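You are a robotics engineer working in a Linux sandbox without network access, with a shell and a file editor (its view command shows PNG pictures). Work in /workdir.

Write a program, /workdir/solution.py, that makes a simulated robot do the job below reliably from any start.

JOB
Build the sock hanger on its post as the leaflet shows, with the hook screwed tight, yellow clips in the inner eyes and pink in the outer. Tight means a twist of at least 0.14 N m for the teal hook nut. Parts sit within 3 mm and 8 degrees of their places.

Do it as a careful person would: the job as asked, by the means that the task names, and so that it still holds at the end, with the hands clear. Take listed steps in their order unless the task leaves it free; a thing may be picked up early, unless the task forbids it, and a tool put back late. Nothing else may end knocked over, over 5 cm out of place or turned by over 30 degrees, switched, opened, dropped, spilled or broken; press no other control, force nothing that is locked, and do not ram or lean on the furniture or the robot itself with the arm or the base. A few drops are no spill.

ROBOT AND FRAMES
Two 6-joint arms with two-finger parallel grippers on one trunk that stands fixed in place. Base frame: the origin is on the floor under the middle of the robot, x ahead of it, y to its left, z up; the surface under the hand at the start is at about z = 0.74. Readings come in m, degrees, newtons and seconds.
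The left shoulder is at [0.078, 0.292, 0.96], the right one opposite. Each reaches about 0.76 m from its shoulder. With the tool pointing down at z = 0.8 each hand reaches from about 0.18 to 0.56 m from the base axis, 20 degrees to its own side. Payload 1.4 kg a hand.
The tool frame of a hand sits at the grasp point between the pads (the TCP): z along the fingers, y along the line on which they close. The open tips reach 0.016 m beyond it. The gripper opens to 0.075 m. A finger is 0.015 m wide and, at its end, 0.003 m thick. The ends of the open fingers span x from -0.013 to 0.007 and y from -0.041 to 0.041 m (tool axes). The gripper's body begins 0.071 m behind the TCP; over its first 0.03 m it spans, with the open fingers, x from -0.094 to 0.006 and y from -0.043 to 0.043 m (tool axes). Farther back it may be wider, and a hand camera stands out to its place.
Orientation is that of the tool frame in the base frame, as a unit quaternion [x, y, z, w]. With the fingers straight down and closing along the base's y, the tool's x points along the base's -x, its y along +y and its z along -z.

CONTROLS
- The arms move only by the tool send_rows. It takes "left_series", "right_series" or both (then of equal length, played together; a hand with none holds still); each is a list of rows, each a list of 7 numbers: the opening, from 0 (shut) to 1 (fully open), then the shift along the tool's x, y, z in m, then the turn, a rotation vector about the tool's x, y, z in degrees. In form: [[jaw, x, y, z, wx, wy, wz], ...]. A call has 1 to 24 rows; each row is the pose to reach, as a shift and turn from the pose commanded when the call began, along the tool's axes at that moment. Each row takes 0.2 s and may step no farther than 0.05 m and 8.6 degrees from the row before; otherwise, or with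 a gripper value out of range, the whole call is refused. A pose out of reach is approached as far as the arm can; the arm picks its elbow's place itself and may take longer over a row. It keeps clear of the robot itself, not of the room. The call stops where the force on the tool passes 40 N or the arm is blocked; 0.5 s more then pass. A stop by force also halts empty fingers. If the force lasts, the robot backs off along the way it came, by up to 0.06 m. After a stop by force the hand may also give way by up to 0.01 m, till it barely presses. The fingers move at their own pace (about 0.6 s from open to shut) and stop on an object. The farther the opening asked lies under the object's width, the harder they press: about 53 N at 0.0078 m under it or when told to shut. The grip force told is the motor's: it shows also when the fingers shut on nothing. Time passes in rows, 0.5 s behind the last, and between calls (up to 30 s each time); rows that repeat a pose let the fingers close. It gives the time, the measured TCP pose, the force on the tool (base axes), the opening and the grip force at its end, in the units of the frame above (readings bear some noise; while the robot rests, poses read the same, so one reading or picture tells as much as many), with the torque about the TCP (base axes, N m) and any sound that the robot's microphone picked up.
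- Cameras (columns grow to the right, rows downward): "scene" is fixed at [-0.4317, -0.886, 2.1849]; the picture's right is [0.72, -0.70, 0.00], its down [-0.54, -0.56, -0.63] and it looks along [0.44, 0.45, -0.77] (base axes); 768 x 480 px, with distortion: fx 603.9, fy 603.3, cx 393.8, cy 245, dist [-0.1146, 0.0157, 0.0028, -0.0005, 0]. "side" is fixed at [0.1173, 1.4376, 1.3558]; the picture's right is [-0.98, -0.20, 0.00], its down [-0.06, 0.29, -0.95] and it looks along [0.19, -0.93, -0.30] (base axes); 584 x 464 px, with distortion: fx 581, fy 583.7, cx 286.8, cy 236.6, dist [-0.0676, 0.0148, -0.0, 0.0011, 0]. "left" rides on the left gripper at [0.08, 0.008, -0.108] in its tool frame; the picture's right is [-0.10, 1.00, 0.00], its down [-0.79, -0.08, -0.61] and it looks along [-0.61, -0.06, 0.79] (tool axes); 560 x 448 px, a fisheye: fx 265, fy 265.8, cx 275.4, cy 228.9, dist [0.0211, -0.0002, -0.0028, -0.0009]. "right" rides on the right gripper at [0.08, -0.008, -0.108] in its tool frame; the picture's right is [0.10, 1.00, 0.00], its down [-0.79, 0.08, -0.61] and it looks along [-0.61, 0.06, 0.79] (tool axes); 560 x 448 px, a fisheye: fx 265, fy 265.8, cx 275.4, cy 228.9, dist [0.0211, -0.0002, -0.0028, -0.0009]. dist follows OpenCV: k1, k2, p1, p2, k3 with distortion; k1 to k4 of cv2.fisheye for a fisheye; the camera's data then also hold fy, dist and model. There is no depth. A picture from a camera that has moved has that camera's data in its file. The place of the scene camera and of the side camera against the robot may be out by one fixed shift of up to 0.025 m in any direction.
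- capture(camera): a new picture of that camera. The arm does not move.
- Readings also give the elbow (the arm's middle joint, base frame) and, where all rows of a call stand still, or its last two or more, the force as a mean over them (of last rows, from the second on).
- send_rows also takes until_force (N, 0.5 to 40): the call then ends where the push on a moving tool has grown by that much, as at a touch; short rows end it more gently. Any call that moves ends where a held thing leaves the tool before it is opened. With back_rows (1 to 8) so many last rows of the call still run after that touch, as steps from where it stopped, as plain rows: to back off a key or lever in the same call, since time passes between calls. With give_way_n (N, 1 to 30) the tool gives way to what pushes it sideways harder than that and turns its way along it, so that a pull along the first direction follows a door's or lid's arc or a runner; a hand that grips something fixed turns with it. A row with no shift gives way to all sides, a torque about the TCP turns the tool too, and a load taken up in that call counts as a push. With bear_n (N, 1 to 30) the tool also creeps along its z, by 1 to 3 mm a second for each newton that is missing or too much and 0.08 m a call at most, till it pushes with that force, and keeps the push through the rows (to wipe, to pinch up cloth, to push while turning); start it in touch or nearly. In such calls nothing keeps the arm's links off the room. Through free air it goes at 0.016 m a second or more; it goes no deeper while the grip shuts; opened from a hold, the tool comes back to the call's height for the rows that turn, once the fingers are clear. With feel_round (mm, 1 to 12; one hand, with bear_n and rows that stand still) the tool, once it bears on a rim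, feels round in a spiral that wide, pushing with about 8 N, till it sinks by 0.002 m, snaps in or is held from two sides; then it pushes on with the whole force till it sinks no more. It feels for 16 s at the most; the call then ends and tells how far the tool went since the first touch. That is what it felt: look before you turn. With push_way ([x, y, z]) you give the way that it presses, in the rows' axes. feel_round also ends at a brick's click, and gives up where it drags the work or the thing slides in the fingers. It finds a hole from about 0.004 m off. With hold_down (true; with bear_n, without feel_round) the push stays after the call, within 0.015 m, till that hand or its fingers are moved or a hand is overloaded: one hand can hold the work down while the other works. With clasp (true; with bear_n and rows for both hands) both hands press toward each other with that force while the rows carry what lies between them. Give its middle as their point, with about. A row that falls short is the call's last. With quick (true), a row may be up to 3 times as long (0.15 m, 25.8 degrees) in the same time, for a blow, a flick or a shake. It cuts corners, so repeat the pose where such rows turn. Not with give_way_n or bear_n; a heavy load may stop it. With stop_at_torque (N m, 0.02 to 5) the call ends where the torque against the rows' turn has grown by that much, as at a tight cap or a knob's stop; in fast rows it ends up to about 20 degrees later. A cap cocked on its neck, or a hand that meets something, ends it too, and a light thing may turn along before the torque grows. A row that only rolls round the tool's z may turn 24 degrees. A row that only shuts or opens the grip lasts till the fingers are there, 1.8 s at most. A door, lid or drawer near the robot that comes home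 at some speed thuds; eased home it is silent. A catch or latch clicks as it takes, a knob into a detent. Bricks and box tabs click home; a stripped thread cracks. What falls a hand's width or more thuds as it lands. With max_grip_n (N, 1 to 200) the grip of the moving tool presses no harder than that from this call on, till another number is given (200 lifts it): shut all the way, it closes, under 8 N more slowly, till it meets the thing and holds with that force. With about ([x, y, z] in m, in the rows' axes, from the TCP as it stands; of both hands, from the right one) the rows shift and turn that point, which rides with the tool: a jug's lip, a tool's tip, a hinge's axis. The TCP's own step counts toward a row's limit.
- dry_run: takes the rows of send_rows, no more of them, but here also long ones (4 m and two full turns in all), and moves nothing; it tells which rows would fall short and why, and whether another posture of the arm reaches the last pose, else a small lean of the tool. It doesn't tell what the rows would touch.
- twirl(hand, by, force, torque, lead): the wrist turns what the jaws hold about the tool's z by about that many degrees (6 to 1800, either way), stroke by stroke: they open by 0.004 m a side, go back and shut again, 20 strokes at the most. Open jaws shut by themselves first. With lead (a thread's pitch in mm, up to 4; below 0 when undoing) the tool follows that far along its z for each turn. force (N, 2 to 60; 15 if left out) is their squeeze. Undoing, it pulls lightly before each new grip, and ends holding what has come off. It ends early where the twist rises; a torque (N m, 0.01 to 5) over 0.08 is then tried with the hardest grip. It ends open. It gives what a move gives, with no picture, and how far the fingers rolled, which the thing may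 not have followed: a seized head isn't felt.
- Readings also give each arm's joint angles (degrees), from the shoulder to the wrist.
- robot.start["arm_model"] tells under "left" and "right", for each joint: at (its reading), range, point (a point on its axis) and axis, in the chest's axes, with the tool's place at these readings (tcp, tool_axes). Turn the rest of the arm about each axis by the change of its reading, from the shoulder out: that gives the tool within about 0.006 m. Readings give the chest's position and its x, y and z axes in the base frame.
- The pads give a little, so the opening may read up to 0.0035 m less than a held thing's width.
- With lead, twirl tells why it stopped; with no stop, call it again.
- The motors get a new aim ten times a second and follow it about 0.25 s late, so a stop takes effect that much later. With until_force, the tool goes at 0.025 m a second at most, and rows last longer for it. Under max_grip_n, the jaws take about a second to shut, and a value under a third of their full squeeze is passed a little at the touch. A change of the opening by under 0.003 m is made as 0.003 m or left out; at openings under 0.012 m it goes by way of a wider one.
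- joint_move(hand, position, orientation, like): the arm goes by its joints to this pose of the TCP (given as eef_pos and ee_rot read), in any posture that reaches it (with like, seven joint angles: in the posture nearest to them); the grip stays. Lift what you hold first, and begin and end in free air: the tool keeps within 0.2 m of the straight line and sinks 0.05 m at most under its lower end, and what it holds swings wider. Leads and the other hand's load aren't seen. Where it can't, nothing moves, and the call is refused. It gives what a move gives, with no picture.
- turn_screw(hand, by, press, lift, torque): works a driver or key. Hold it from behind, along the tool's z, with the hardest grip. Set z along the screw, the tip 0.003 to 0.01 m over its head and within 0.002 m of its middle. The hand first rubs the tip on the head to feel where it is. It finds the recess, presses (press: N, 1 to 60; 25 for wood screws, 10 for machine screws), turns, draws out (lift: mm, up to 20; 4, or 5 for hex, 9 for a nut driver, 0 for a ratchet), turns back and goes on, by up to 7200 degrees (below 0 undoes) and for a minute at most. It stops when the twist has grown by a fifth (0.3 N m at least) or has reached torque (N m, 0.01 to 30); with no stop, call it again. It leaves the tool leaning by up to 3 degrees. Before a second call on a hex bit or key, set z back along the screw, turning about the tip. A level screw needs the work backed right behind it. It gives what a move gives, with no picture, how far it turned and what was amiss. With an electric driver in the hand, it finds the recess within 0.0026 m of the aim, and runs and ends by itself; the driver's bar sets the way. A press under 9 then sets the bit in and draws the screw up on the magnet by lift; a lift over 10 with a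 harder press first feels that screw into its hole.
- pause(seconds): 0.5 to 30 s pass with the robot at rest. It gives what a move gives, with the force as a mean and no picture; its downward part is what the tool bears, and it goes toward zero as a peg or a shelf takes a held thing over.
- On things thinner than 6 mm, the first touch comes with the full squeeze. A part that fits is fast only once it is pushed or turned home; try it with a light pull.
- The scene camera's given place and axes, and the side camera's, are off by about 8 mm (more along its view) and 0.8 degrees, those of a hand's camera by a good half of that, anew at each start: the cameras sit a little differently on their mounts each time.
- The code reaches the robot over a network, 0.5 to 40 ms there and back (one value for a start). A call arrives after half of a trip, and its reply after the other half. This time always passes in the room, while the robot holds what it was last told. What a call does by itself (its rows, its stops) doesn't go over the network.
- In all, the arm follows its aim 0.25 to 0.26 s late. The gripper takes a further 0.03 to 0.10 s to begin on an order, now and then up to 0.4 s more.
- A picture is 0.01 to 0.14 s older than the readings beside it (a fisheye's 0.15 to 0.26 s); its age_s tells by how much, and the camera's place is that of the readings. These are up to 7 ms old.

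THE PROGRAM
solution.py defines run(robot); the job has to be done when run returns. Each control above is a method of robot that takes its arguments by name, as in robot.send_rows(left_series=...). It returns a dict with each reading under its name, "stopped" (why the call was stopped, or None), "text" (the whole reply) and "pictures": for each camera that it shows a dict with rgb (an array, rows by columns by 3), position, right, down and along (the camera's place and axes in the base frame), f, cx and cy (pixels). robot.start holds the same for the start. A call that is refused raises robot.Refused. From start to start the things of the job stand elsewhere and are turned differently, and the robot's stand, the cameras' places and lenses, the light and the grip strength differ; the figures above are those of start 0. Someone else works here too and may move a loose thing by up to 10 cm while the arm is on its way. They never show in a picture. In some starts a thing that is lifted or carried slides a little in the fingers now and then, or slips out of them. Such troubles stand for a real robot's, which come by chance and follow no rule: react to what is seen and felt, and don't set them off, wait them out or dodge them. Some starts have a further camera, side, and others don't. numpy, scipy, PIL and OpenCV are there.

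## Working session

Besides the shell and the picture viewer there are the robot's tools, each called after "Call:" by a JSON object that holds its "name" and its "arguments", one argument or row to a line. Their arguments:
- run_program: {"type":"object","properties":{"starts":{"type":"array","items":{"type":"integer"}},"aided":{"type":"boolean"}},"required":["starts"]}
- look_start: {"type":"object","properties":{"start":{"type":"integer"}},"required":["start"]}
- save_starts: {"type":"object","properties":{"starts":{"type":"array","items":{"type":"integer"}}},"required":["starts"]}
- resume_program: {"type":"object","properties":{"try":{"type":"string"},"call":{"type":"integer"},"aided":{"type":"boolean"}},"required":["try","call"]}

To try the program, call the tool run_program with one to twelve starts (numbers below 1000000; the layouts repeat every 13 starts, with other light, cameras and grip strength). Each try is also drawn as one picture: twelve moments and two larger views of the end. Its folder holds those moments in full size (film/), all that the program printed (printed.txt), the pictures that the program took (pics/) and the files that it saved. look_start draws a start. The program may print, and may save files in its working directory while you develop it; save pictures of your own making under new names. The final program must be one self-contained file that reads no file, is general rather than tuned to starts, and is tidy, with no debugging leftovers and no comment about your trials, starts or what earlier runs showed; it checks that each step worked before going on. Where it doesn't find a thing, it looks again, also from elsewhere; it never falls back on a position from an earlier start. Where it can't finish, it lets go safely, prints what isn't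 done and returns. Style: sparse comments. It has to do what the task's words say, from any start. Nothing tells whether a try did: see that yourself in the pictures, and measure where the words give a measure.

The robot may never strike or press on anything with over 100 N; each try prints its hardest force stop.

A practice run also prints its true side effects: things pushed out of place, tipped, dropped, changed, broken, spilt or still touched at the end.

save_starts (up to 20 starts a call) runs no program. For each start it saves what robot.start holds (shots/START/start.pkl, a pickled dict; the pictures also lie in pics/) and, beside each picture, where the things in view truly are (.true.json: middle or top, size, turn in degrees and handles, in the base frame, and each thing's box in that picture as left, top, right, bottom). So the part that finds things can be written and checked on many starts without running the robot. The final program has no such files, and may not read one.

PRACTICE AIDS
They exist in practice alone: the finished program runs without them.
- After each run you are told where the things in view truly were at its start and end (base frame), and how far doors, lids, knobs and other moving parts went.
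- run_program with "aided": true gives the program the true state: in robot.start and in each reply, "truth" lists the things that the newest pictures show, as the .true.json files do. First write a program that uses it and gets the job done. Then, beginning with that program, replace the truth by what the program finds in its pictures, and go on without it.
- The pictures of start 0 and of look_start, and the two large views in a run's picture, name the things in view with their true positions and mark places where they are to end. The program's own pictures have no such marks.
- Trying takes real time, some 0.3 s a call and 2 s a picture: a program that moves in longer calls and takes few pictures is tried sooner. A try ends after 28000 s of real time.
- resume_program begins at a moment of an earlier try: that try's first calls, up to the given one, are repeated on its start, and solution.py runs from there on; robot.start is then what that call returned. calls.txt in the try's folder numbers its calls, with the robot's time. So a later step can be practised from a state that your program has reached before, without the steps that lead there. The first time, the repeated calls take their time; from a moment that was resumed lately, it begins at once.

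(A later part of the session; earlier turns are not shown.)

View /workdir/v/scene.png

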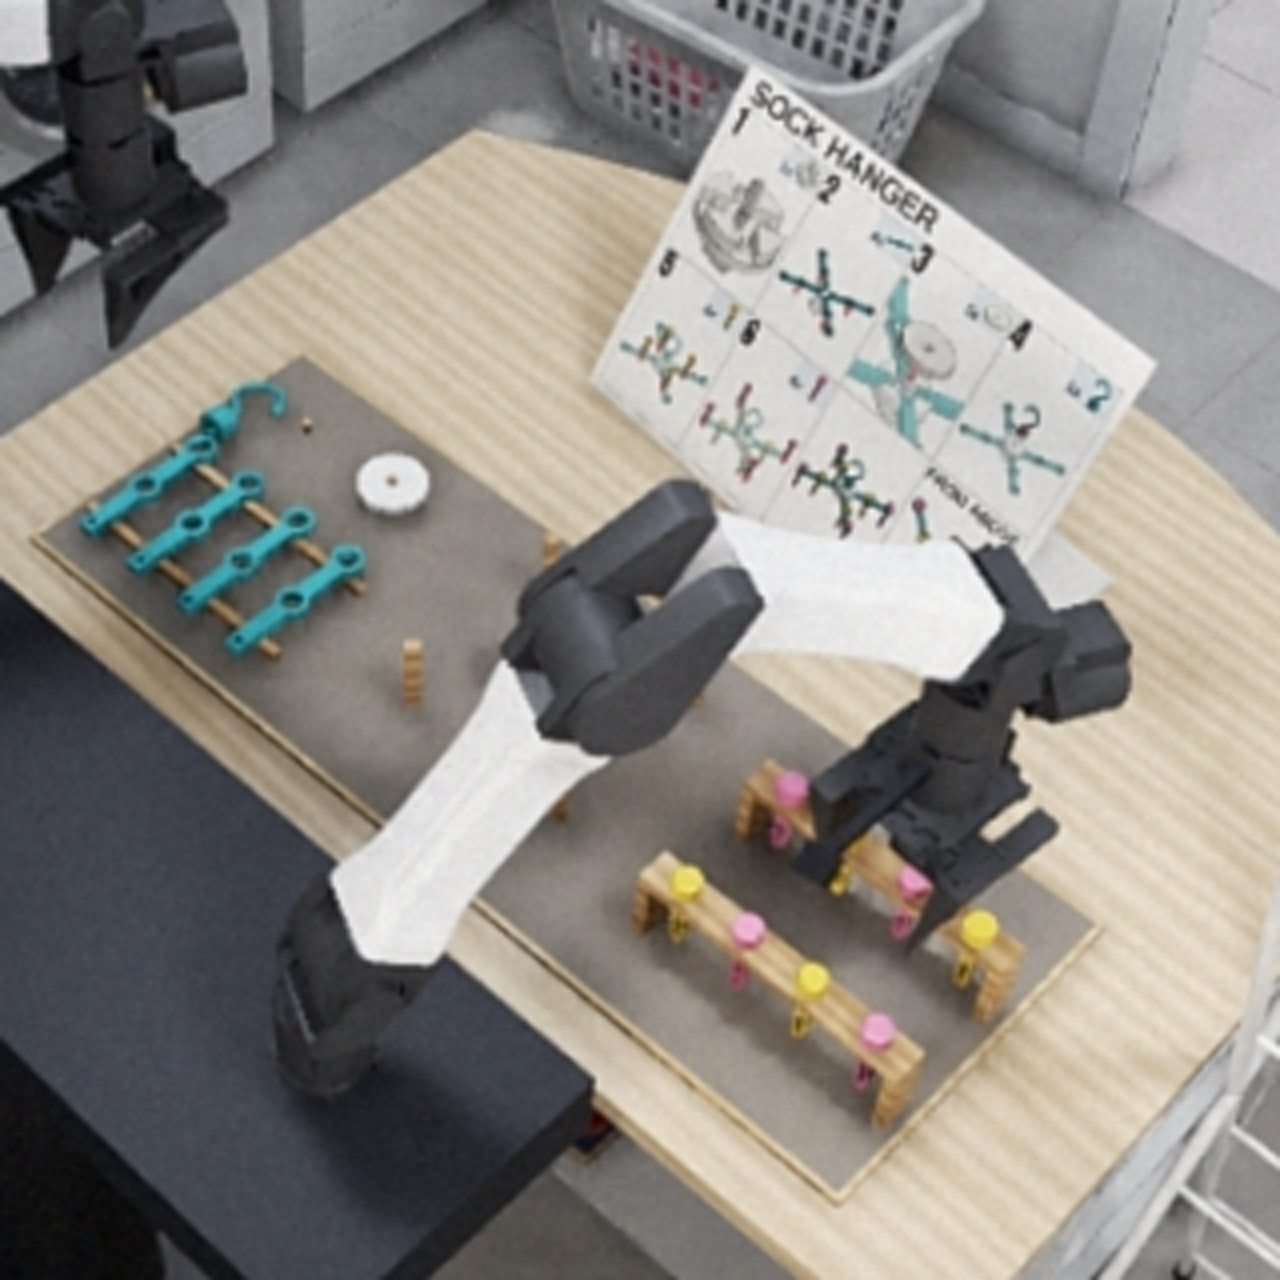

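View /workdir/v/left.png

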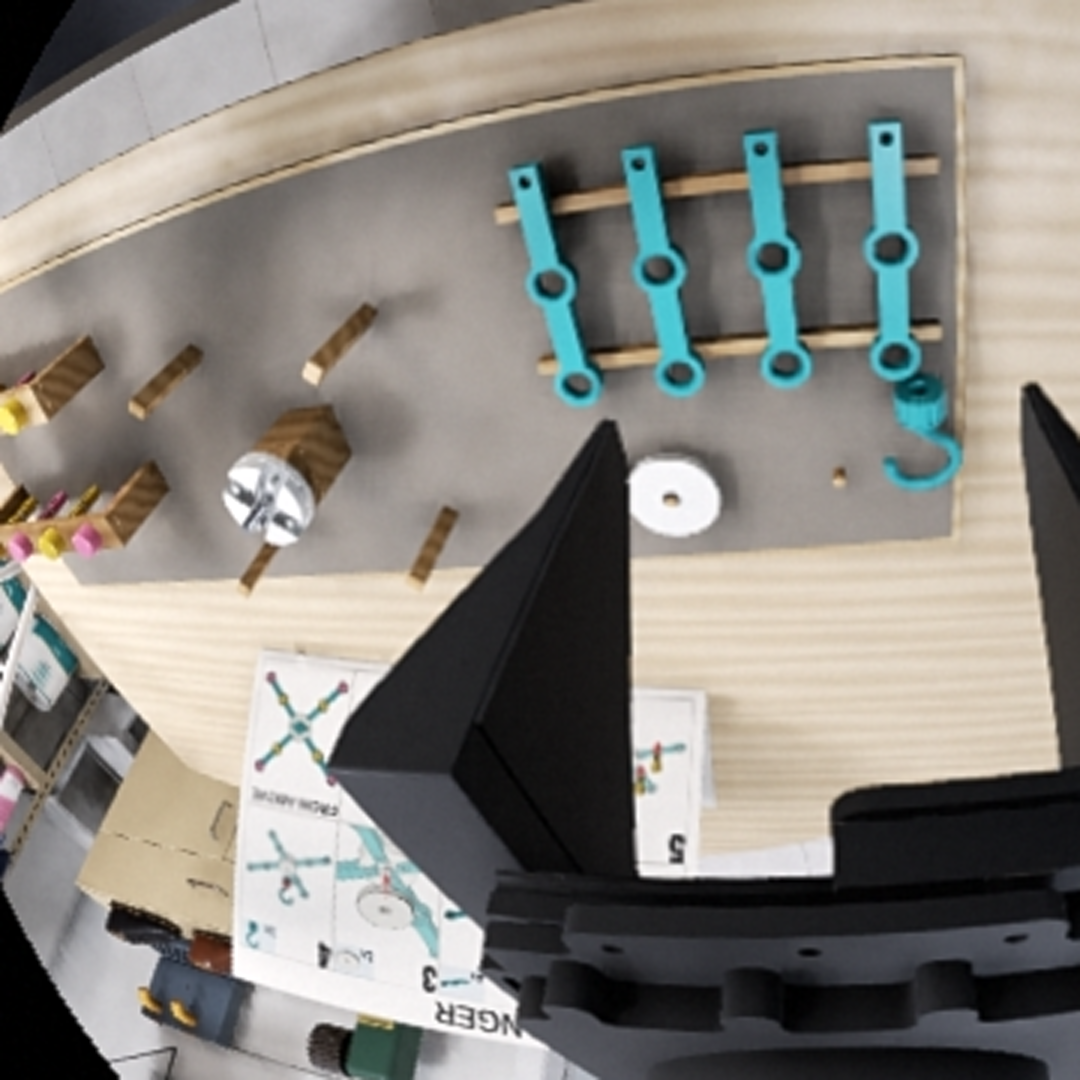

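View /workdir/v/right.png

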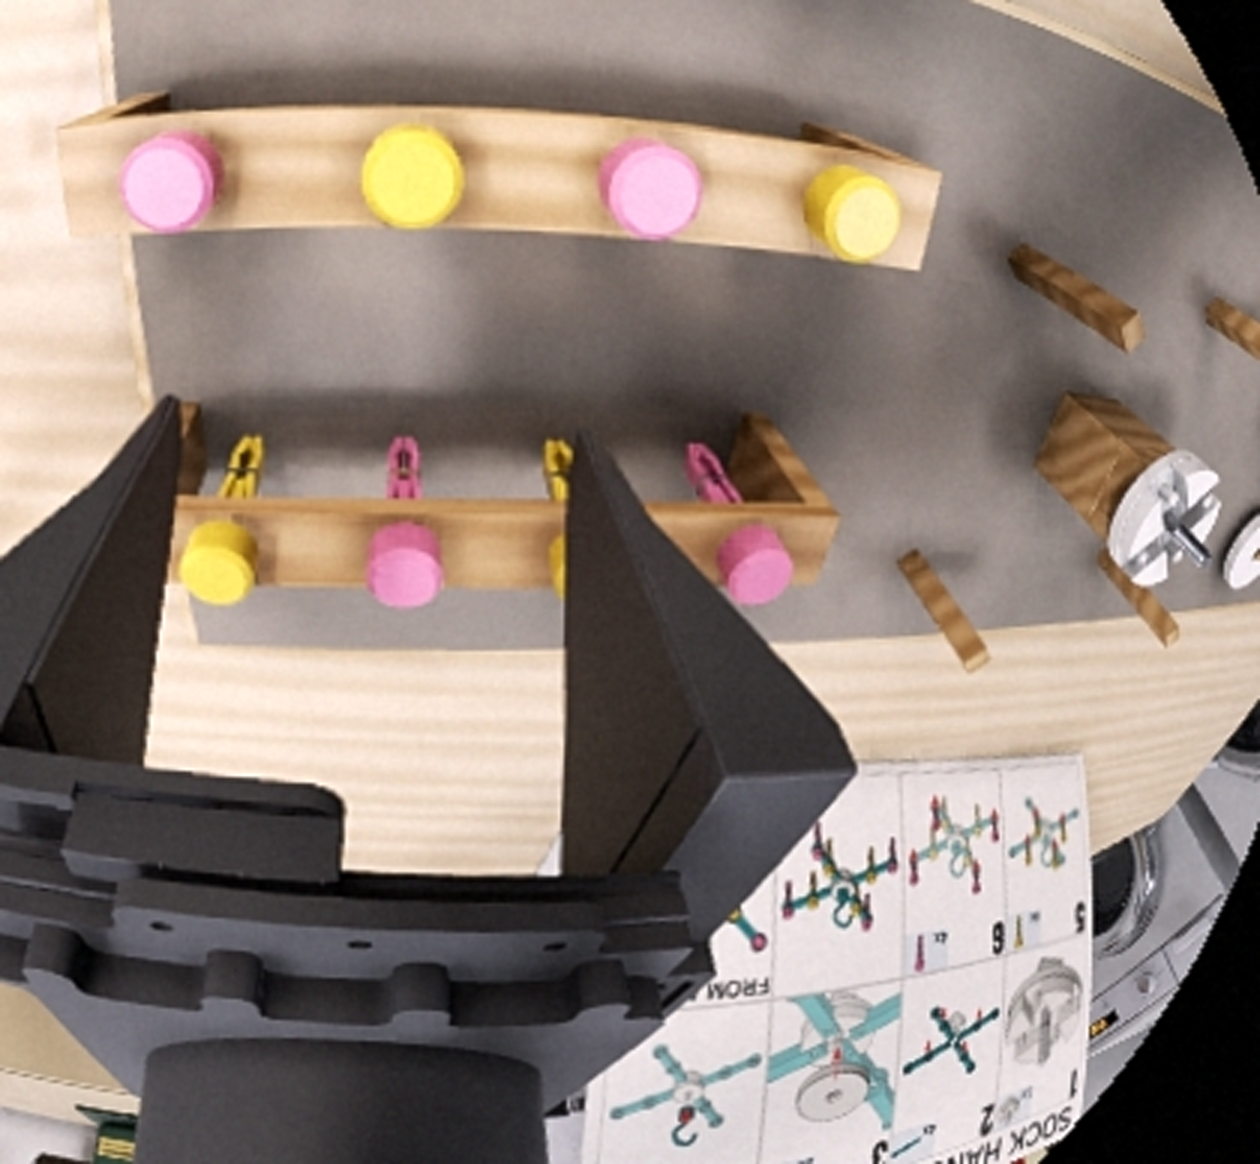

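View /workdir/v/side.png

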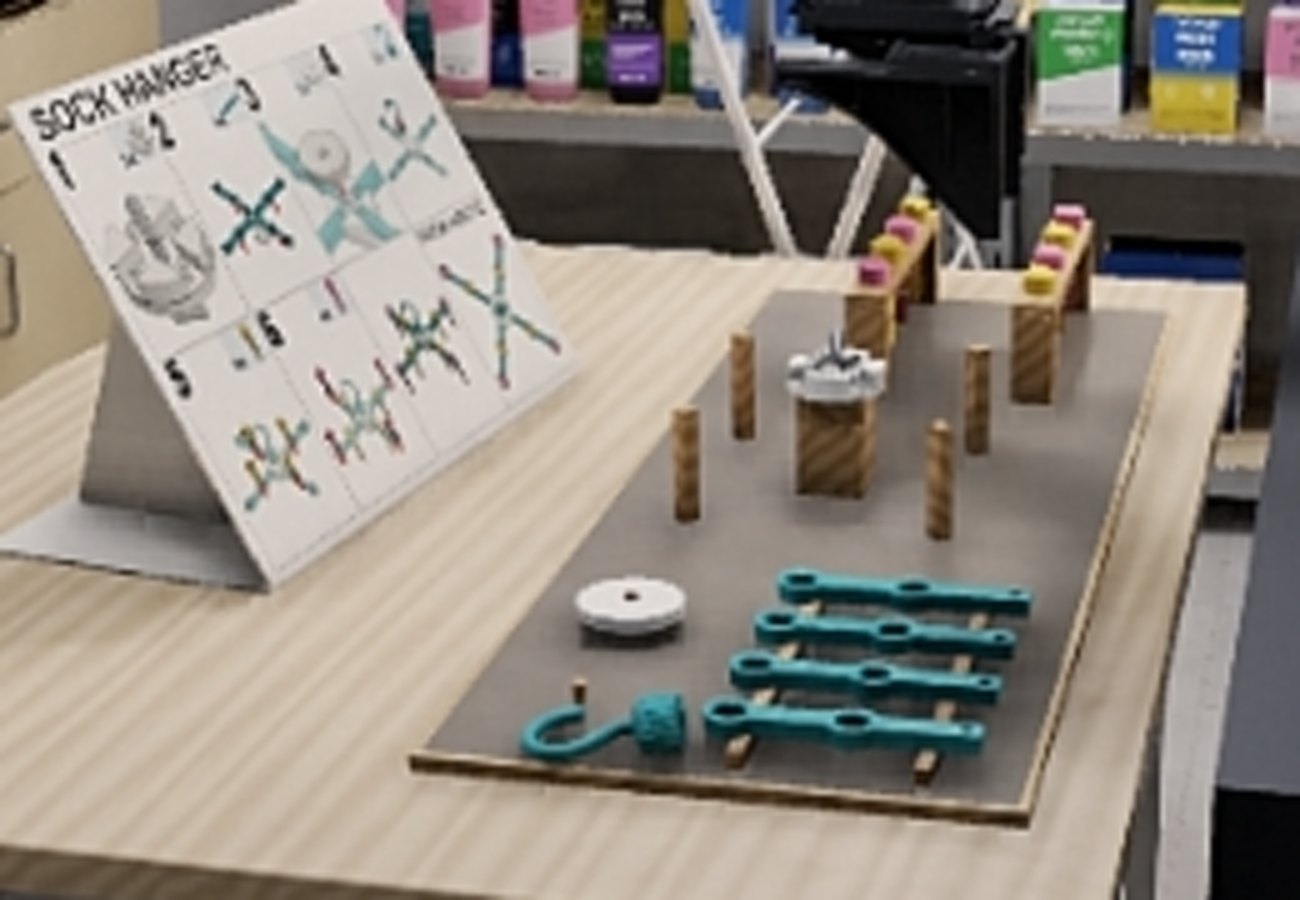

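```bash
cd /workdir; python3 -c "
import json,glob,pickle
for s in range(13):
    th={}
    for f in glob.glob(f'shots/{s}/pics/*.true.json'):
        for t in json.load(open(f))['things']:
            th[(t['name'],tuple(t['centre']))]=t
    st=pickle.load(open(f'shots/{s}/start.pkl','rb'))
    print('== start',s,list(st['pictures']),st['left_eef_pos'],st['right_eef_pos'],st['chest position'])
    for k in sorted(th):
        t=th[k]; print('   ',t['name'],t['centre'],t['size'],t['yaw'],t['tilt'],t['foot_top_z'])
" > v/all.txt; grep -v "sock clip" v/all.txt
```

```text
== start 0 ['scene', 'right', 'left', 'side'] [0.2854, 0.1779, 1.0251] [0.3679, -0.4875, 0.8863] [-0.0001, 0.0, 0.96]
    brown work board [0.405, -0.16, 0.778] [0.82, 0.3, 0.077] -90.0 0 [0.74, 0.817]
    hanger hub [0.425, -0.16, 0.82] [0.058, 0.058, 0.054] -90.0 0 [0.793, 0.847]
    teal hanger arm [0.35, 0.039, 0.764] [0.135, 0.026, 0.01] 0.0 0 [0.759, 0.769]
    teal hanger arm [0.35, 0.096, 0.764] [0.135, 0.026, 0.01] 0.0 0 [0.759, 0.769]
    teal hanger arm [0.35, 0.153, 0.764] [0.135, 0.026, 0.01] 0.0 0 [0.759, 0.769]
    teal hanger arm [0.35, 0.21, 0.764] [0.135, 0.026, 0.01] 0.0 0 [0.759, 0.769]
    teal hook nut [0.466, 0.224, 0.759] [0.049, 0.028, 0.081] 94.0 100 [0.737, 0.781]
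    white clamp disc [0.49, 0.075, 0.761] [0.054, 0.057, 0.008] -90.0 0 [0.757, 0.765]
== start 1 ['scene', 'right', 'left', 'side'] [0.256, 0.0991, 1.026] [0.2494, -0.4758, 1.0264] [-0.0002, 0.0001, 0.9598]
    brown work board [0.505, -0.26, 0.778] [0.82, 0.3, 0.077] -90.0 0 [0.74, 0.817]
    hanger hub [0.525, -0.26, 0.82] [0.058, 0.058, 0.054] -90.0 0 [0.793, 0.847]
    teal hanger arm [0.45, -0.061, 0.764] [0.135, 0.026, 0.01] 0.0 0 [0.759, 0.769]
    teal hanger arm [0.45, -0.004, 0.764] [0.135, 0.026, 0.01] 0.0 0 [0.759, 0.769]
    teal hanger arm [0.45, 0.053, 0.764] [0.135, 0.026, 0.01] 0.0 0 [0.759, 0.769]
    teal hanger arm [0.45, 0.11, 0.764] [0.135, 0.026, 0.01] 0.0 0 [0.759, 0.769]
    teal hook nut [0.388, 0.184, 0.753] [0.049, 0.028, 0.081] -152.0 105 [0.728, 0.778]
    white clamp disc [0.59, -0.025, 0.761] [0.054, 0.057, 0.008] -90.0 0 [0.757, 0.765]
== start 2 ['scene', 'right', 'left', 'side'] [0.2558, 0.1025, 1.0257] [0.2684, -0.4563, 1.0234] [-0.0001, 0.0, 0.9599]
    brown work board [0.505, -0.21, 0.778] [0.82, 0.3, 0.077] -90.0 0 [0.74, 0.817]
    hanger hub [0.525, -0.21, 0.82] [0.058, 0.058, 0.054] -90.0 0 [0.793, 0.847]
    teal hanger arm [0.45, -0.011, 0.764] [0.135, 0.026, 0.01] 0.0 0 [0.759, 0.769]
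    teal hanger arm [0.45, 0.046, 0.764] [0.135, 0.026, 0.01] 0.0 0 [0.759, 0.769]
    teal hanger arm [0.45, 0.103, 0.764] [0.135, 0.026, 0.01] 0.0 0 [0.759, 0.769]
    teal hanger arm [0.45, 0.16, 0.764] [0.135, 0.026, 0.01] 0.0 0 [0.759, 0.769]
    teal hook nut [0.628, 0.137, 0.762] [0.049, 0.028, 0.081] -60.0 92 [0.737, 0.787]
    white clamp disc [0.59, 0.025, 0.761] [0.054, 0.057, 0.008] -90.0 0 [0.757, 0.765]
== start 3 ['scene', 'right', 'left', 'side'] [0.2735, 0.1914, 1.0252] [0.2805, -0.4323, 1.0209] [0.0001, -0.0002, 0.9599]
    brown work board [0.505, -0.16, 0.778] [0.82, 0.3, 0.077] -90.0 0 [0.74, 0.817]
    hanger hub [0.525, -0.16, 0.82] [0.058, 0.058, 0.054] -90.0 0 [0.793, 0.847]
    teal hanger arm [0.45, 0.039, 0.764] [0.135, 0.026, 0.01] 0.0 0 [0.759, 0.769]
    teal hanger arm [0.45, 0.096, 0.764] [0.135, 0.026, 0.01] 0.0 0 [0.759, 0.769]
    teal hanger arm [0.45, 0.153, 0.764] [0.135, 0.026, 0.01] 0.0 0 [0.759, 0.769]
    teal hanger arm [0.45, 0.21, 0.764] [0.135, 0.026, 0.01] 0.0 0 [0.759, 0.769]
    teal hook nut [0.628, 0.169, 0.759] [0.049, 0.028, 0.081] -55.0 100 [0.737, 0.781]
    white clamp disc [0.59, 0.075, 0.761] [0.054, 0.057, 0.008] -90.0 0 [0.757, 0.765]
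== start 4 ['scene', 'right', 'left', 'side'] [0.2889, 0.173, 1.0256] [0.3898, -0.2997, 0.8854] [-0.0, -0.0001, 0.9602]
    brown work board [0.405, -0.16, 0.778] [0.82, 0.3, 0.077] -90.0 0 [0.74, 0.817]
    hanger hub [0.425, -0.16, 0.82] [0.058, 0.058, 0.054] -90.0 0 [0.793, 0.847]
    teal hanger arm [0.35, 0.039, 0.764] [0.135, 0.026, 0.01] 0.0 0 [0.759, 0.769]
    teal hanger arm [0.35, 0.096, 0.764] [0.135, 0.026, 0.01] 0.0 0 [0.759, 0.769]
    teal hanger arm [0.35, 0.153, 0.764] [0.135, 0.026, 0.01] 0.0 0 [0.759, 0.769]
    teal hanger arm [0.35, 0.21, 0.764] [0.135, 0.026, 0.01] 0.0 0 [0.759, 0.769]
    teal hook nut [0.567, 0.117, 0.755] [0.049, 0.028, 0.081] 102.0 107 [0.726, 0.785]
    white clamp disc [0.49, 0.075, 0.761] [0.054, 0.057, 0.008] -90.0 0 [0.757, 0.765]
== start 5 ['scene', 'right', 'left', 'side'] [0.3072, 0.2976, 1.0242] [0.2306, -0.4966, 1.0229] [0.0001, 0.0001, 0.9599]
    brown work board [0.455, -0.31, 0.778] [0.82, 0.3, 0.077] -90.0 0 [0.74, 0.817]
    hanger hub [0.475, -0.31, 0.82] [0.058, 0.058, 0.054] -90.0 0 [0.793, 0.847]
    teal hanger arm [0.4, -0.111, 0.764] [0.135, 0.026, 0.01] 0.0 0 [0.759, 0.769]
    teal hanger arm [0.4, -0.054, 0.764] [0.135, 0.026, 0.01] 0.0 0 [0.759, 0.769]
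    teal hanger arm [0.4, 0.003, 0.764] [0.135, 0.026, 0.01] 0.0 0 [0.759, 0.769]
    teal hanger arm [0.4, 0.06, 0.764] [0.135, 0.026, 0.01] 0.0 0 [0.759, 0.769]
    teal hook nut [0.586, 0.082, 0.754] [0.049, 0.028, 0.081] -89.0 91 [0.739, 0.768]
    white clamp disc [0.54, -0.075, 0.761] [0.054, 0.057, 0.008] -90.0 0 [0.757, 0.765]
== start 6 ['scene', 'right', 'left', 'side'] [0.2641, 0.066, 1.0252] [0.2499, -0.4804, 1.0234] [0.0001, -0.0, 0.96]
    brown work board [0.405, -0.26, 0.778] [0.82, 0.3, 0.077] -90.0 0 [0.74, 0.817]
    hanger hub [0.425, -0.26, 0.82] [0.058, 0.058, 0.054] -90.0 0 [0.793, 0.847]
    teal hanger arm [0.35, -0.061, 0.764] [0.135, 0.026, 0.01] 0.0 0 [0.759, 0.769]
    teal hanger arm [0.35, -0.004, 0.764] [0.135, 0.026, 0.01] 0.0 0 [0.759, 0.769]
    teal hanger arm [0.35, 0.053, 0.764] [0.135, 0.026, 0.01] 0.0 0 [0.759, 0.769]
    teal hanger arm [0.35, 0.11, 0.764] [0.135, 0.026, 0.01] 0.0 0 [0.759, 0.769]
    teal hook nut [0.461, 0.146, 0.754] [0.049, 0.028, 0.081] 42.0 91 [0.739, 0.768]
    white clamp disc [0.49, -0.025, 0.761] [0.054, 0.057, 0.008] -90.0 0 [0.757, 0.765]
== start 7 ['scene', 'right', 'left', 'side'] [0.2617, 0.0861, 1.0257] [0.2483, -0.4762, 1.0233] [-0.0002, -0.0, 0.96]
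    brown work board [0.455, -0.26, 0.778] [0.82, 0.3, 0.077] -90.0 0 [0.74, 0.817]
    hanger hub [0.475, -0.26, 0.82] [0.058, 0.058, 0.054] -90.0 0 [0.793, 0.847]
    teal hanger arm [0.4, -0.061, 0.764] [0.135, 0.026, 0.01] 0.0 0 [0.759, 0.769]
    teal hanger arm [0.4, -0.004, 0.764] [0.135, 0.026, 0.01] 0.0 0 [0.759, 0.769]
    teal hanger arm [0.4, 0.053, 0.764] [0.135, 0.026, 0.01] 0.0 0 [0.759, 0.769]
    teal hanger arm [0.4, 0.11, 0.764] [0.135, 0.026, 0.01] 0.0 0 [0.759, 0.769]
    teal hook nut [0.513, 0.127, 0.759] [0.049, 0.028, 0.081] -33.0 100 [0.737, 0.781]
    white clamp disc [0.54, -0.025, 0.761] [0.054, 0.057, 0.008] -90.0 0 [0.757, 0.765]
== start 8 ['scene', 'right', 'left', 'side'] [0.253, 0.1093, 1.0257] [0.2529, -0.4747, 1.0245] [-0.0001, -0.0, 0.9601]
    brown work board [0.505, -0.26, 0.778] [0.82, 0.3, 0.077] -90.0 0 [0.74, 0.817]
    hanger hub [0.525, -0.26, 0.82] [0.058, 0.058, 0.054] -90.0 0 [0.793, 0.847]
    teal hanger arm [0.45, -0.061, 0.764] [0.135, 0.026, 0.01] 0.0 0 [0.759, 0.769]
    teal hanger arm [0.45, -0.004, 0.764] [0.135, 0.026, 0.01] 0.0 0 [0.759, 0.769]
    teal hanger arm [0.45, 0.053, 0.764] [0.135, 0.026, 0.01] 0.0 0 [0.759, 0.769]
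    teal hanger arm [0.45, 0.11, 0.764] [0.135, 0.026, 0.01] 0.0 0 [0.759, 0.769]
    teal hook nut [0.491, 0.168, 0.751] [0.049, 0.028, 0.081] -87.0 96 [0.727, 0.776]
    white clamp disc [0.59, -0.025, 0.761] [0.054, 0.057, 0.008] -90.0 0 [0.757, 0.765]
== start 9 ['scene', 'right', 'left', 'side'] [0.2906, 0.1644, 1.0261] [0.2853, -0.4311, 1.0232] [-0.0, -0.0, 0.9599]
    brown work board [0.455, -0.16, 0.778] [0.82, 0.3, 0.077] -90.0 0 [0.74, 0.817]
    hanger hub [0.475, -0.16, 0.82] [0.058, 0.058, 0.054] -90.0 0 [0.793, 0.847]
    teal hanger arm [0.4, 0.039, 0.764] [0.135, 0.026, 0.01] 0.0 0 [0.759, 0.769]
    teal hanger arm [0.4, 0.096, 0.764] [0.135, 0.026, 0.01] 0.0 0 [0.759, 0.769]
    teal hanger arm [0.4, 0.153, 0.764] [0.135, 0.026, 0.01] 0.0 0 [0.759, 0.769]
    teal hanger arm [0.4, 0.21, 0.764] [0.135, 0.026, 0.01] 0.0 0 [0.759, 0.769]
    teal hook nut [0.52, 0.222, 0.759] [0.049, 0.028, 0.081] 121.0 100 [0.737, 0.781]
    white clamp disc [0.54, 0.075, 0.761] [0.054, 0.057, 0.008] -90.0 0 [0.757, 0.765]
== start 10 ['scene', 'right', 'left', 'side'] [0.2611, 0.0883, 1.0257] [0.2497, -0.4822, 1.0286] [0.0002, -0.0, 0.9599]
    brown work board [0.405, -0.26, 0.778] [0.82, 0.3, 0.077] -90.0 0 [0.74, 0.817]
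    hanger hub [0.425, -0.26, 0.82] [0.058, 0.058, 0.054] -90.0 0 [0.793, 0.847]
    teal hanger arm [0.35, -0.061, 0.764] [0.135, 0.026, 0.01] 0.0 0 [0.759, 0.769]
    teal hanger arm [0.35, -0.004, 0.764] [0.135, 0.026, 0.01] 0.0 0 [0.759, 0.769]
    teal hanger arm [0.35, 0.053, 0.764] [0.135, 0.026, 0.01] 0.0 0 [0.759, 0.769]
    teal hanger arm [0.35, 0.11, 0.764] [0.135, 0.026, 0.01] 0.0 0 [0.759, 0.769]
    teal hook nut [0.375, 0.162, 0.754] [0.049, 0.028, 0.081] -31.0 91 [0.739, 0.768]
    white clamp disc [0.49, -0.025, 0.761] [0.054, 0.057, 0.008] -90.0 0 [0.757, 0.765]
== start 11 ['scene', 'right', 'left', 'side'] [0.2872, 0.1639, 1.026] [0.2868, -0.4293, 1.0226] [0.0, -0.0, 0.9598]
    brown work board [0.455, -0.16, 0.778] [0.82, 0.3, 0.077] -90.0 0 [0.74, 0.817]
    hanger hub [0.475, -0.16, 0.82] [0.058, 0.058, 0.054] -90.0 0 [0.793, 0.847]
    teal hanger arm [0.4, 0.039, 0.764] [0.135, 0.026, 0.01] 0.0 0 [0.759, 0.769]
    teal hanger arm [0.4, 0.096, 0.764] [0.135, 0.026, 0.01] 0.0 0 [0.759, 0.769]
    teal hanger arm [0.4, 0.153, 0.764] [0.135, 0.026, 0.01] 0.0 0 [0.759, 0.769]
    teal hanger arm [0.4, 0.21, 0.764] [0.135, 0.026, 0.01] 0.0 0 [0.759, 0.769]
    teal hook nut [0.621, 0.208, 0.752] [0.049, 0.028, 0.081] -13.0 94 [0.728, 0.777]
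    white clamp disc [0.54, 0.075, 0.761] [0.054, 0.057, 0.008] -90.0 0 [0.757, 0.765]
== start 12 ['scene', 'right', 'left', 'side'] [0.2927, 0.1586, 1.0261] [0.2837, -0.4342, 1.0222] [-0.0001, -0.0002, 0.96]
    brown work board [0.505, -0.16, 0.778] [0.82, 0.3, 0.077] -90.0 0 [0.74, 0.817]
    hanger hub [0.525, -0.16, 0.82] [0.058, 0.058, 0.054] -90.0 0 [0.793, 0.847]
    teal hanger arm [0.45, 0.039, 0.764] [0.135, 0.026, 0.01] 0.0 0 [0.759, 0.769]
    teal hanger arm [0.45, 0.096, 0.764] [0.135, 0.026, 0.01] 0.0 0 [0.759, 0.769]
    teal hanger arm [0.45, 0.153, 0.764] [0.135, 0.026, 0.01] 0.0 0 [0.759, 0.769]
    teal hanger arm [0.45, 0.21, 0.764] [0.135, 0.026, 0.01] 0.0 0 [0.759, 0.769]
    teal hook nut [0.59, 0.268, 0.756] [0.049, 0.028, 0.081] 129.0 105 [0.725, 0.786]
    white clamp disc [0.59, 0.075, 0.761] [0.054, 0.057, 0.008] -90.0 0 [0.757, 0.765]
```

```bash
cd /workdir; python3 -c "
import cv2,numpy as np
ims=[cv2.resize(cv2.imread(f'shots/{s}/pics/000_scene.png'),(640,400)) for s in range(1,13)]
for i,im in enumerate(ims): cv2.putText(im,str(i+1),(10,30),0,1,(0,0,255),2)
cv2.imwrite('v/a.png',np.vstack([np.hstack(ims[i:i+3]) for i in range(0,12,3)]))
"
```

```text
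(no output)
```

View /workdir/v/a.png

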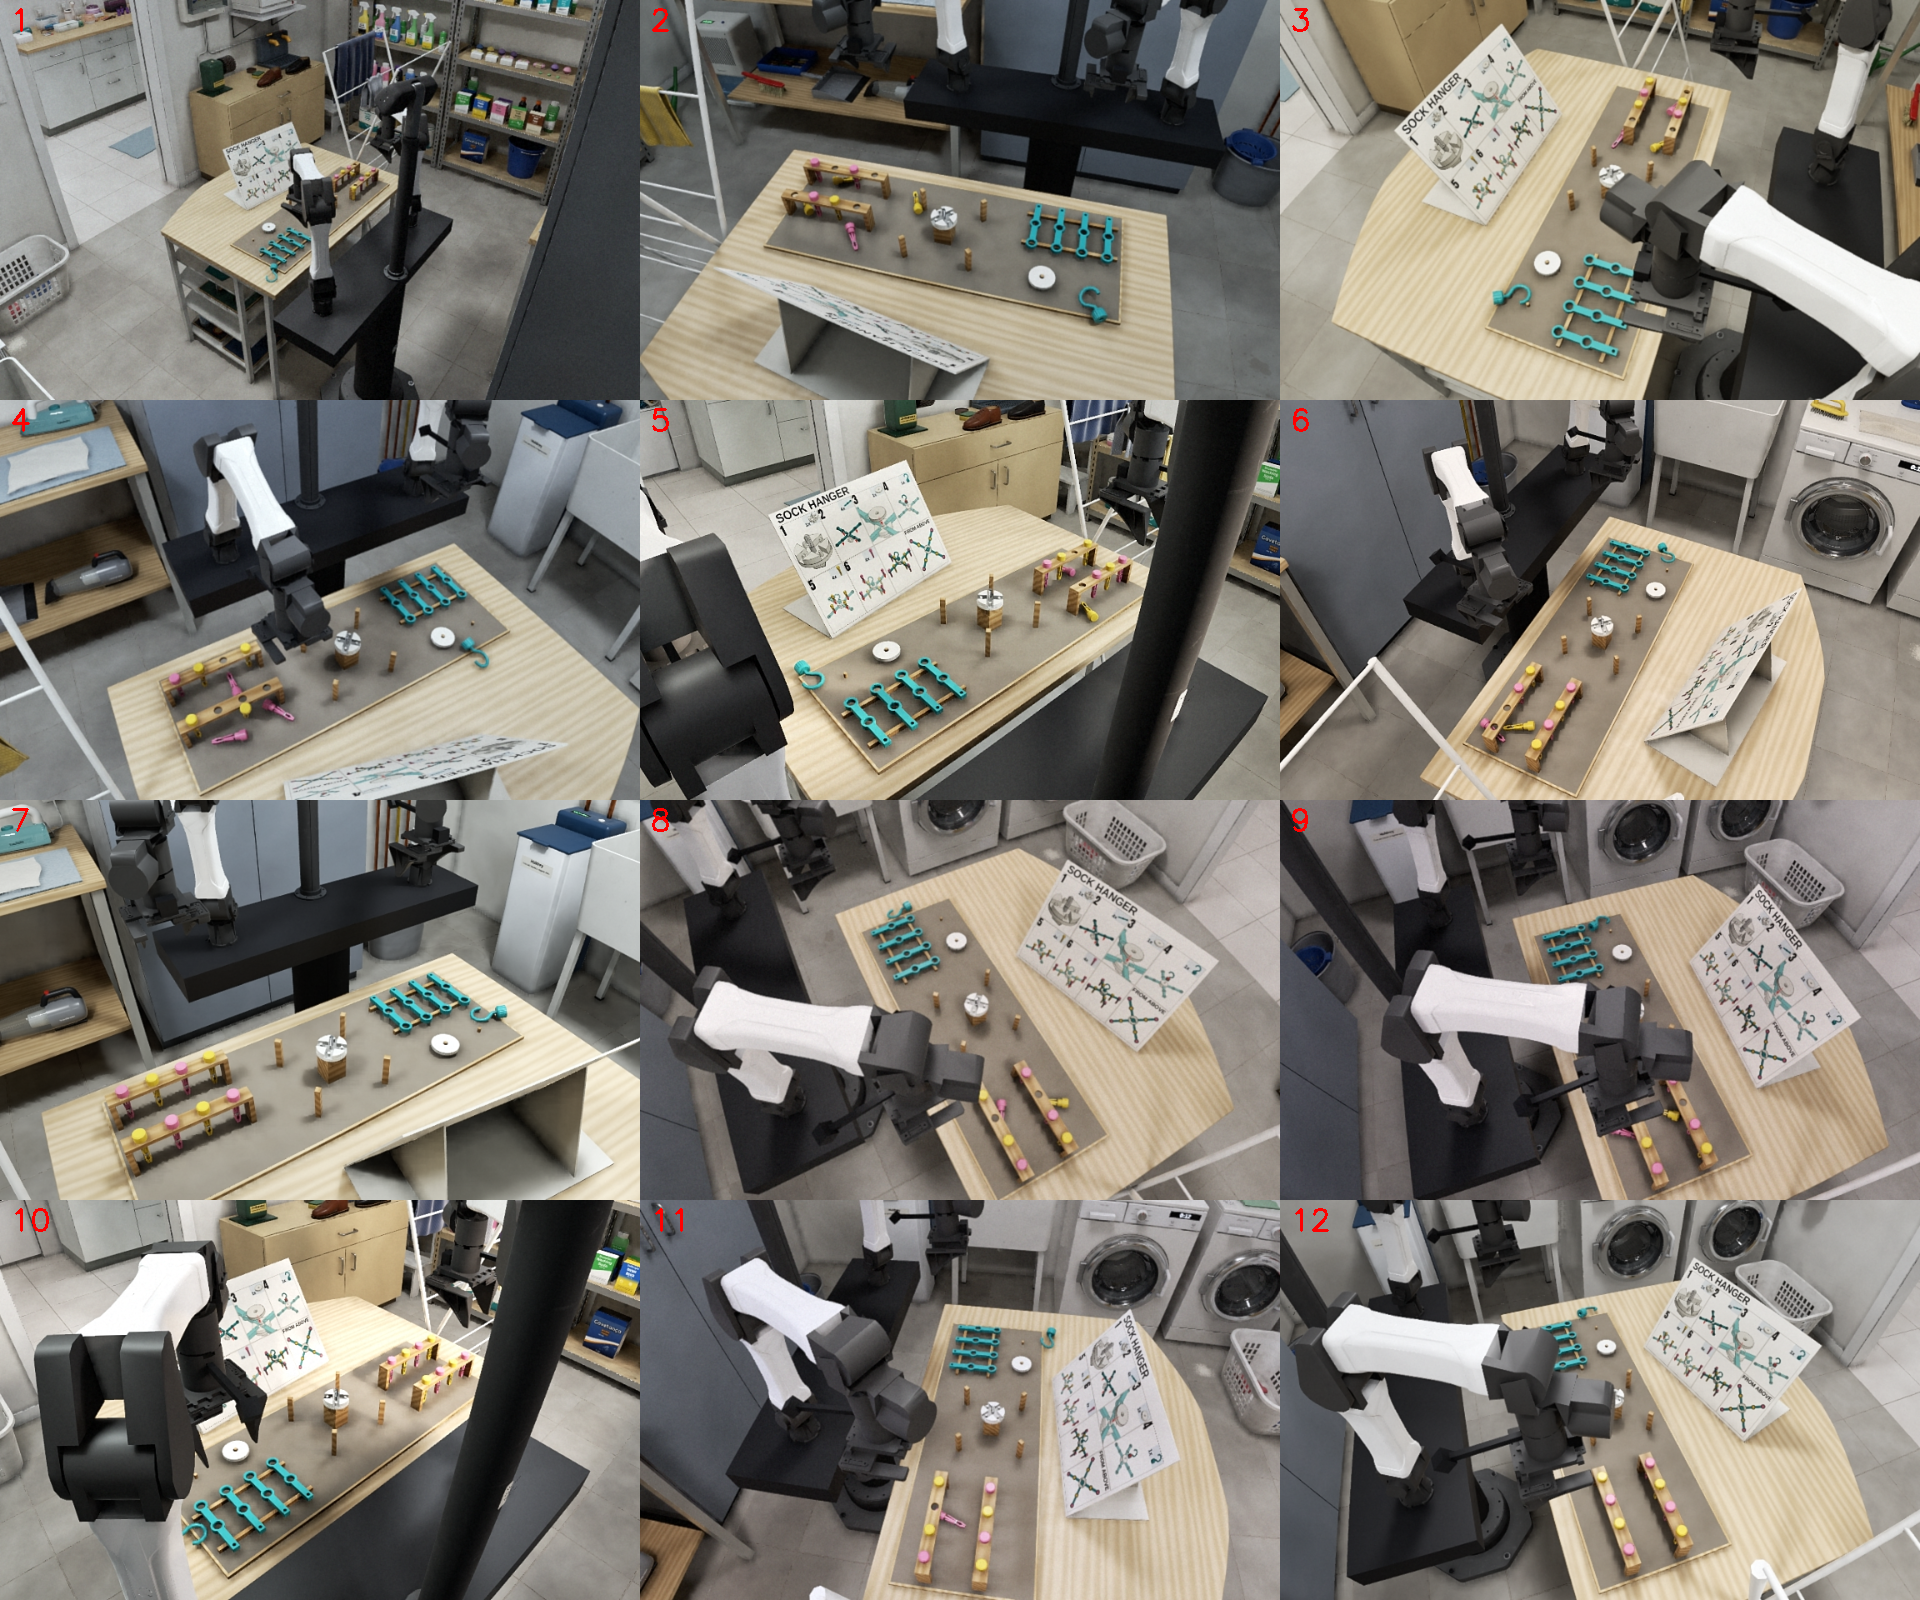

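```bash
cd /workdir; grep -E "==|board|sock clip" v/all.txt | grep -v "\-90.0 0 \[0.757" | cut -c1-130; grep -c "sock clip" v/all.txt
```

```text
== start 0 ['scene', 'right', 'left', 'side'] [0.2854, 0.1779, 1.0251] [0.3679, -0.4875, 0.8863] [-0.0001, 0.0, 0.96]
    brown work board [0.405, -0.16, 0.778] [0.82, 0.3, 0.077] -90.0 0 [0.74, 0.817]
== start 1 ['scene', 'right', 'left', 'side'] [0.256, 0.0991, 1.026] [0.2494, -0.4758, 1.0264] [-0.0002, 0.0001, 0.9598]
    brown work board [0.505, -0.26, 0.778] [0.82, 0.3, 0.077] -90.0 0 [0.74, 0.817]
    yellow sock clip [0.414, -0.428, 0.794] [0.022, 0.022, 0.074] 141.0 1 [0.756, 0.831]
    yellow sock clip [0.566, -0.63, 0.757] [0.022, 0.022, 0.074] -117.0 83 [0.742, 0.772]
== start 2 ['scene', 'right', 'left', 'side'] [0.2558, 0.1025, 1.0257] [0.2684, -0.4563, 1.0234] [-0.0001, 0.0, 0.9599]
    brown work board [0.505, -0.21, 0.778] [0.82, 0.3, 0.077] -90.0 0 [0.74, 0.817]
    pink sock clip [0.584, -0.417, 0.757] [0.022, 0.022, 0.074] -55.0 83 [0.742, 0.772]
    yellow sock clip [0.407, -0.511, 0.757] [0.022, 0.022, 0.074] 28.0 83 [0.742, 0.772]
    yellow sock clip [0.438, -0.308, 0.757] [0.022, 0.022, 0.074] 117.0 84 [0.74, 0.774]
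    yellow sock clip [0.514, -0.576, 0.757] [0.022, 0.022, 0.074] 134.0 83 [0.742, 0.772]
== start 3 ['scene', 'right', 'left', 'side'] [0.2735, 0.1914, 1.0252] [0.2805, -0.4323, 1.0209] [0.0001, -0.0002, 0.9599]
    brown work board [0.505, -0.16, 0.778] [0.82, 0.3, 0.077] -90.0 0 [0.74, 0.817]
    pink sock clip [0.455, -0.523, 0.757] [0.022, 0.022, 0.074] 167.0 83 [0.742, 0.772]
    pink sock clip [0.564, -0.342, 0.757] [0.022, 0.022, 0.074] -15.0 83 [0.742, 0.772]
    yellow sock clip [0.451, -0.363, 0.757] [0.022, 0.022, 0.074] 149.0 83 [0.742, 0.772]
== start 4 ['scene', 'right', 'left', 'side'] [0.2889, 0.173, 1.0256] [0.3898, -0.2997, 0.8854] [-0.0, -0.0001, 0.9602]
    brown work board [0.405, -0.16, 0.778] [0.82, 0.3, 0.077] -90.0 0 [0.74, 0.817]
    pink sock clip [0.359, -0.417, 0.757] [0.022, 0.022, 0.074] 88.0 83 [0.742, 0.772]
    pink sock clip [0.47, -0.357, 0.757] [0.022, 0.022, 0.074] -59.0 83 [0.742, 0.772]
    pink sock clip [0.476, -0.473, 0.757] [0.022, 0.022, 0.074] 162.0 83 [0.742, 0.772]
    yellow sock clip [0.457, -0.423, 0.792] [0.022, 0.022, 0.074] -101.0 17 [0.753, 0.831]
== start 5 ['scene', 'right', 'left', 'side'] [0.3072, 0.2976, 1.0242] [0.2306, -0.4966, 1.0229] [0.0001, 0.0001, 0.9599]
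    brown work board [0.455, -0.31, 0.778] [0.82, 0.3, 0.077] -90.0 0 [0.74, 0.817]
    pink sock clip [0.516, -0.617, 0.757] [0.022, 0.022, 0.074] -94.0 83 [0.742, 0.772]
    yellow sock clip [0.354, -0.516, 0.757] [0.022, 0.022, 0.074] -120.0 83 [0.742, 0.772]
== start 6 ['scene', 'right', 'left', 'side'] [0.2641, 0.066, 1.0252] [0.2499, -0.4804, 1.0234] [0.0001, -0.0, 0.96]
    brown work board [0.405, -0.26, 0.778] [0.82, 0.3, 0.077] -90.0 0 [0.74, 0.817]
    pink sock clip [0.309, -0.615, 0.757] [0.022, 0.022, 0.074] -106.0 83 [0.742, 0.772]
    yellow sock clip [0.357, -0.579, 0.757] [0.022, 0.022, 0.074] 118.0 83 [0.742, 0.772]
== start 7 ['scene', 'right', 'left', 'side'] [0.2617, 0.0861, 1.0257] [0.2483, -0.4762, 1.0233] [-0.0002, -0.0, 0.96]
    brown work board [0.455, -0.26, 0.778] [0.82, 0.3, 0.077] -90.0 0 [0.74, 0.817]
== start 8 ['scene', 'right', 'left', 'side'] [0.253, 0.1093, 1.0257] [0.2529, -0.4747, 1.0245] [-0.0001, -0.0, 0.9601]
    brown work board [0.505, -0.26, 0.778] [0.82, 0.3, 0.077] -90.0 0 [0.74, 0.817]
    pink sock clip [0.455, -0.513, 0.757] [0.022, 0.022, 0.074] 151.0 83 [0.742, 0.772]
    yellow sock clip [0.576, -0.541, 0.757] [0.022, 0.022, 0.074] 55.0 83 [0.742, 0.772]
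== start 9 ['scene', 'right', 'left', 'side'] [0.2906, 0.1644, 1.0261] [0.2853, -0.4311, 1.0232] [-0.0, -0.0, 0.9599]
    brown work board [0.455, -0.16, 0.778] [0.82, 0.3, 0.077] -90.0 0 [0.74, 0.817]
    pink sock clip [0.355, -0.422, 0.757] [0.022, 0.022, 0.074] -127.0 83 [0.742, 0.772]
    yellow sock clip [0.454, -0.409, 0.757] [0.022, 0.022, 0.074] 50.0 83 [0.742, 0.772]
== start 10 ['scene', 'right', 'left', 'side'] [0.2611, 0.0883, 1.0257] [0.2497, -0.4822, 1.0286] [0.0002, -0.0, 0.9599]
    brown work board [0.405, -0.26, 0.778] [0.82, 0.3, 0.077] -90.0 0 [0.74, 0.817]
== start 11 ['scene', 'right', 'left', 'side'] [0.2872, 0.1639, 1.026] [0.2868, -0.4293, 1.0226] [0.0, -0.0, 0.9598]
    brown work board [0.455, -0.16, 0.778] [0.82, 0.3, 0.077] -90.0 0 [0.74, 0.817]
    pink sock clip [0.409, -0.419, 0.757] [0.022, 0.022, 0.074] -107.0 83 [0.742, 0.772]
== start 12 ['scene', 'right', 'left', 'side'] [0.2927, 0.1586, 1.0261] [0.2837, -0.4342, 1.0222] [-0.0001, -0.0002, 0.96]
    brown work board [0.505, -0.16, 0.778] [0.82, 0.3, 0.077] -90.0 0 [0.74, 0.817]
104
```

Call:
{"name": "look_start", "arguments": {
  "start": 2
}}

```text
t: 0.0
left_eef_pos: [0.2558, 0.1025, 1.0257]
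left_ee_rot: [0.003, 1.0, 0.0, 0.007]
left_contact_force: [0.6, 0.8, 0.0]
left_torque: [0.03, -0.02, -0.01]
left_width: 0.075
left_grip_force: 0.0
left_joint angles: [39.8, 8.7, 0.0, 84.6, 86.0, 90.5, 39.5]
left_elbow: [0.106, 0.2611, 1.221]
right_eef_pos: [0.2684, -0.4563, 1.0234]
right_ee_rot: [0.003, 1.0, -0.012, -0.003]
right_contact_force: [-0.2, 0.4, 0.8]
right_torque: [0.0, 0.03, 0.01]
right_width: 0.075
right_grip_force: 0.1
right_joint angles: [-31.0, 5.7, 0.0, 88.8, 85.1, 91.3, -30.8]
right_elbow: [0.1, -0.324, 1.2229]
chest position: [-0.0001, 0.0, 0.9599]
chest axes: [[1.0, -0.0002, 0.0], [0.0002, 1.0, 0.0], [0.0, 0.0, 1.0]]
pictures: runs/002_start2/pics/000_scene.png, runs/002_start2/pics/000_right.png, runs/002_start2/pics/000_left.png, runs/002_start2/pics/000_side.png
```

```bash
cd /workdir; python3 -c "
import cv2,numpy as np
im=cv2.imread('shots/2/pics/000_right.png')
cv2.imwrite('v/a.png',cv2.resize(im,None,fx=2.5,fy=2.5,interpolation=cv2.INTER_CUBIC))
im=cv2.imread('shots/5/pics/000_scene.png')
cv2.imwrite('v/b.png',cv2.resize(im[60:300,140:400],None,fx=5,fy=5,interpolation=cv2.INTER_CUBIC))
"
```

```text
(no output)
```

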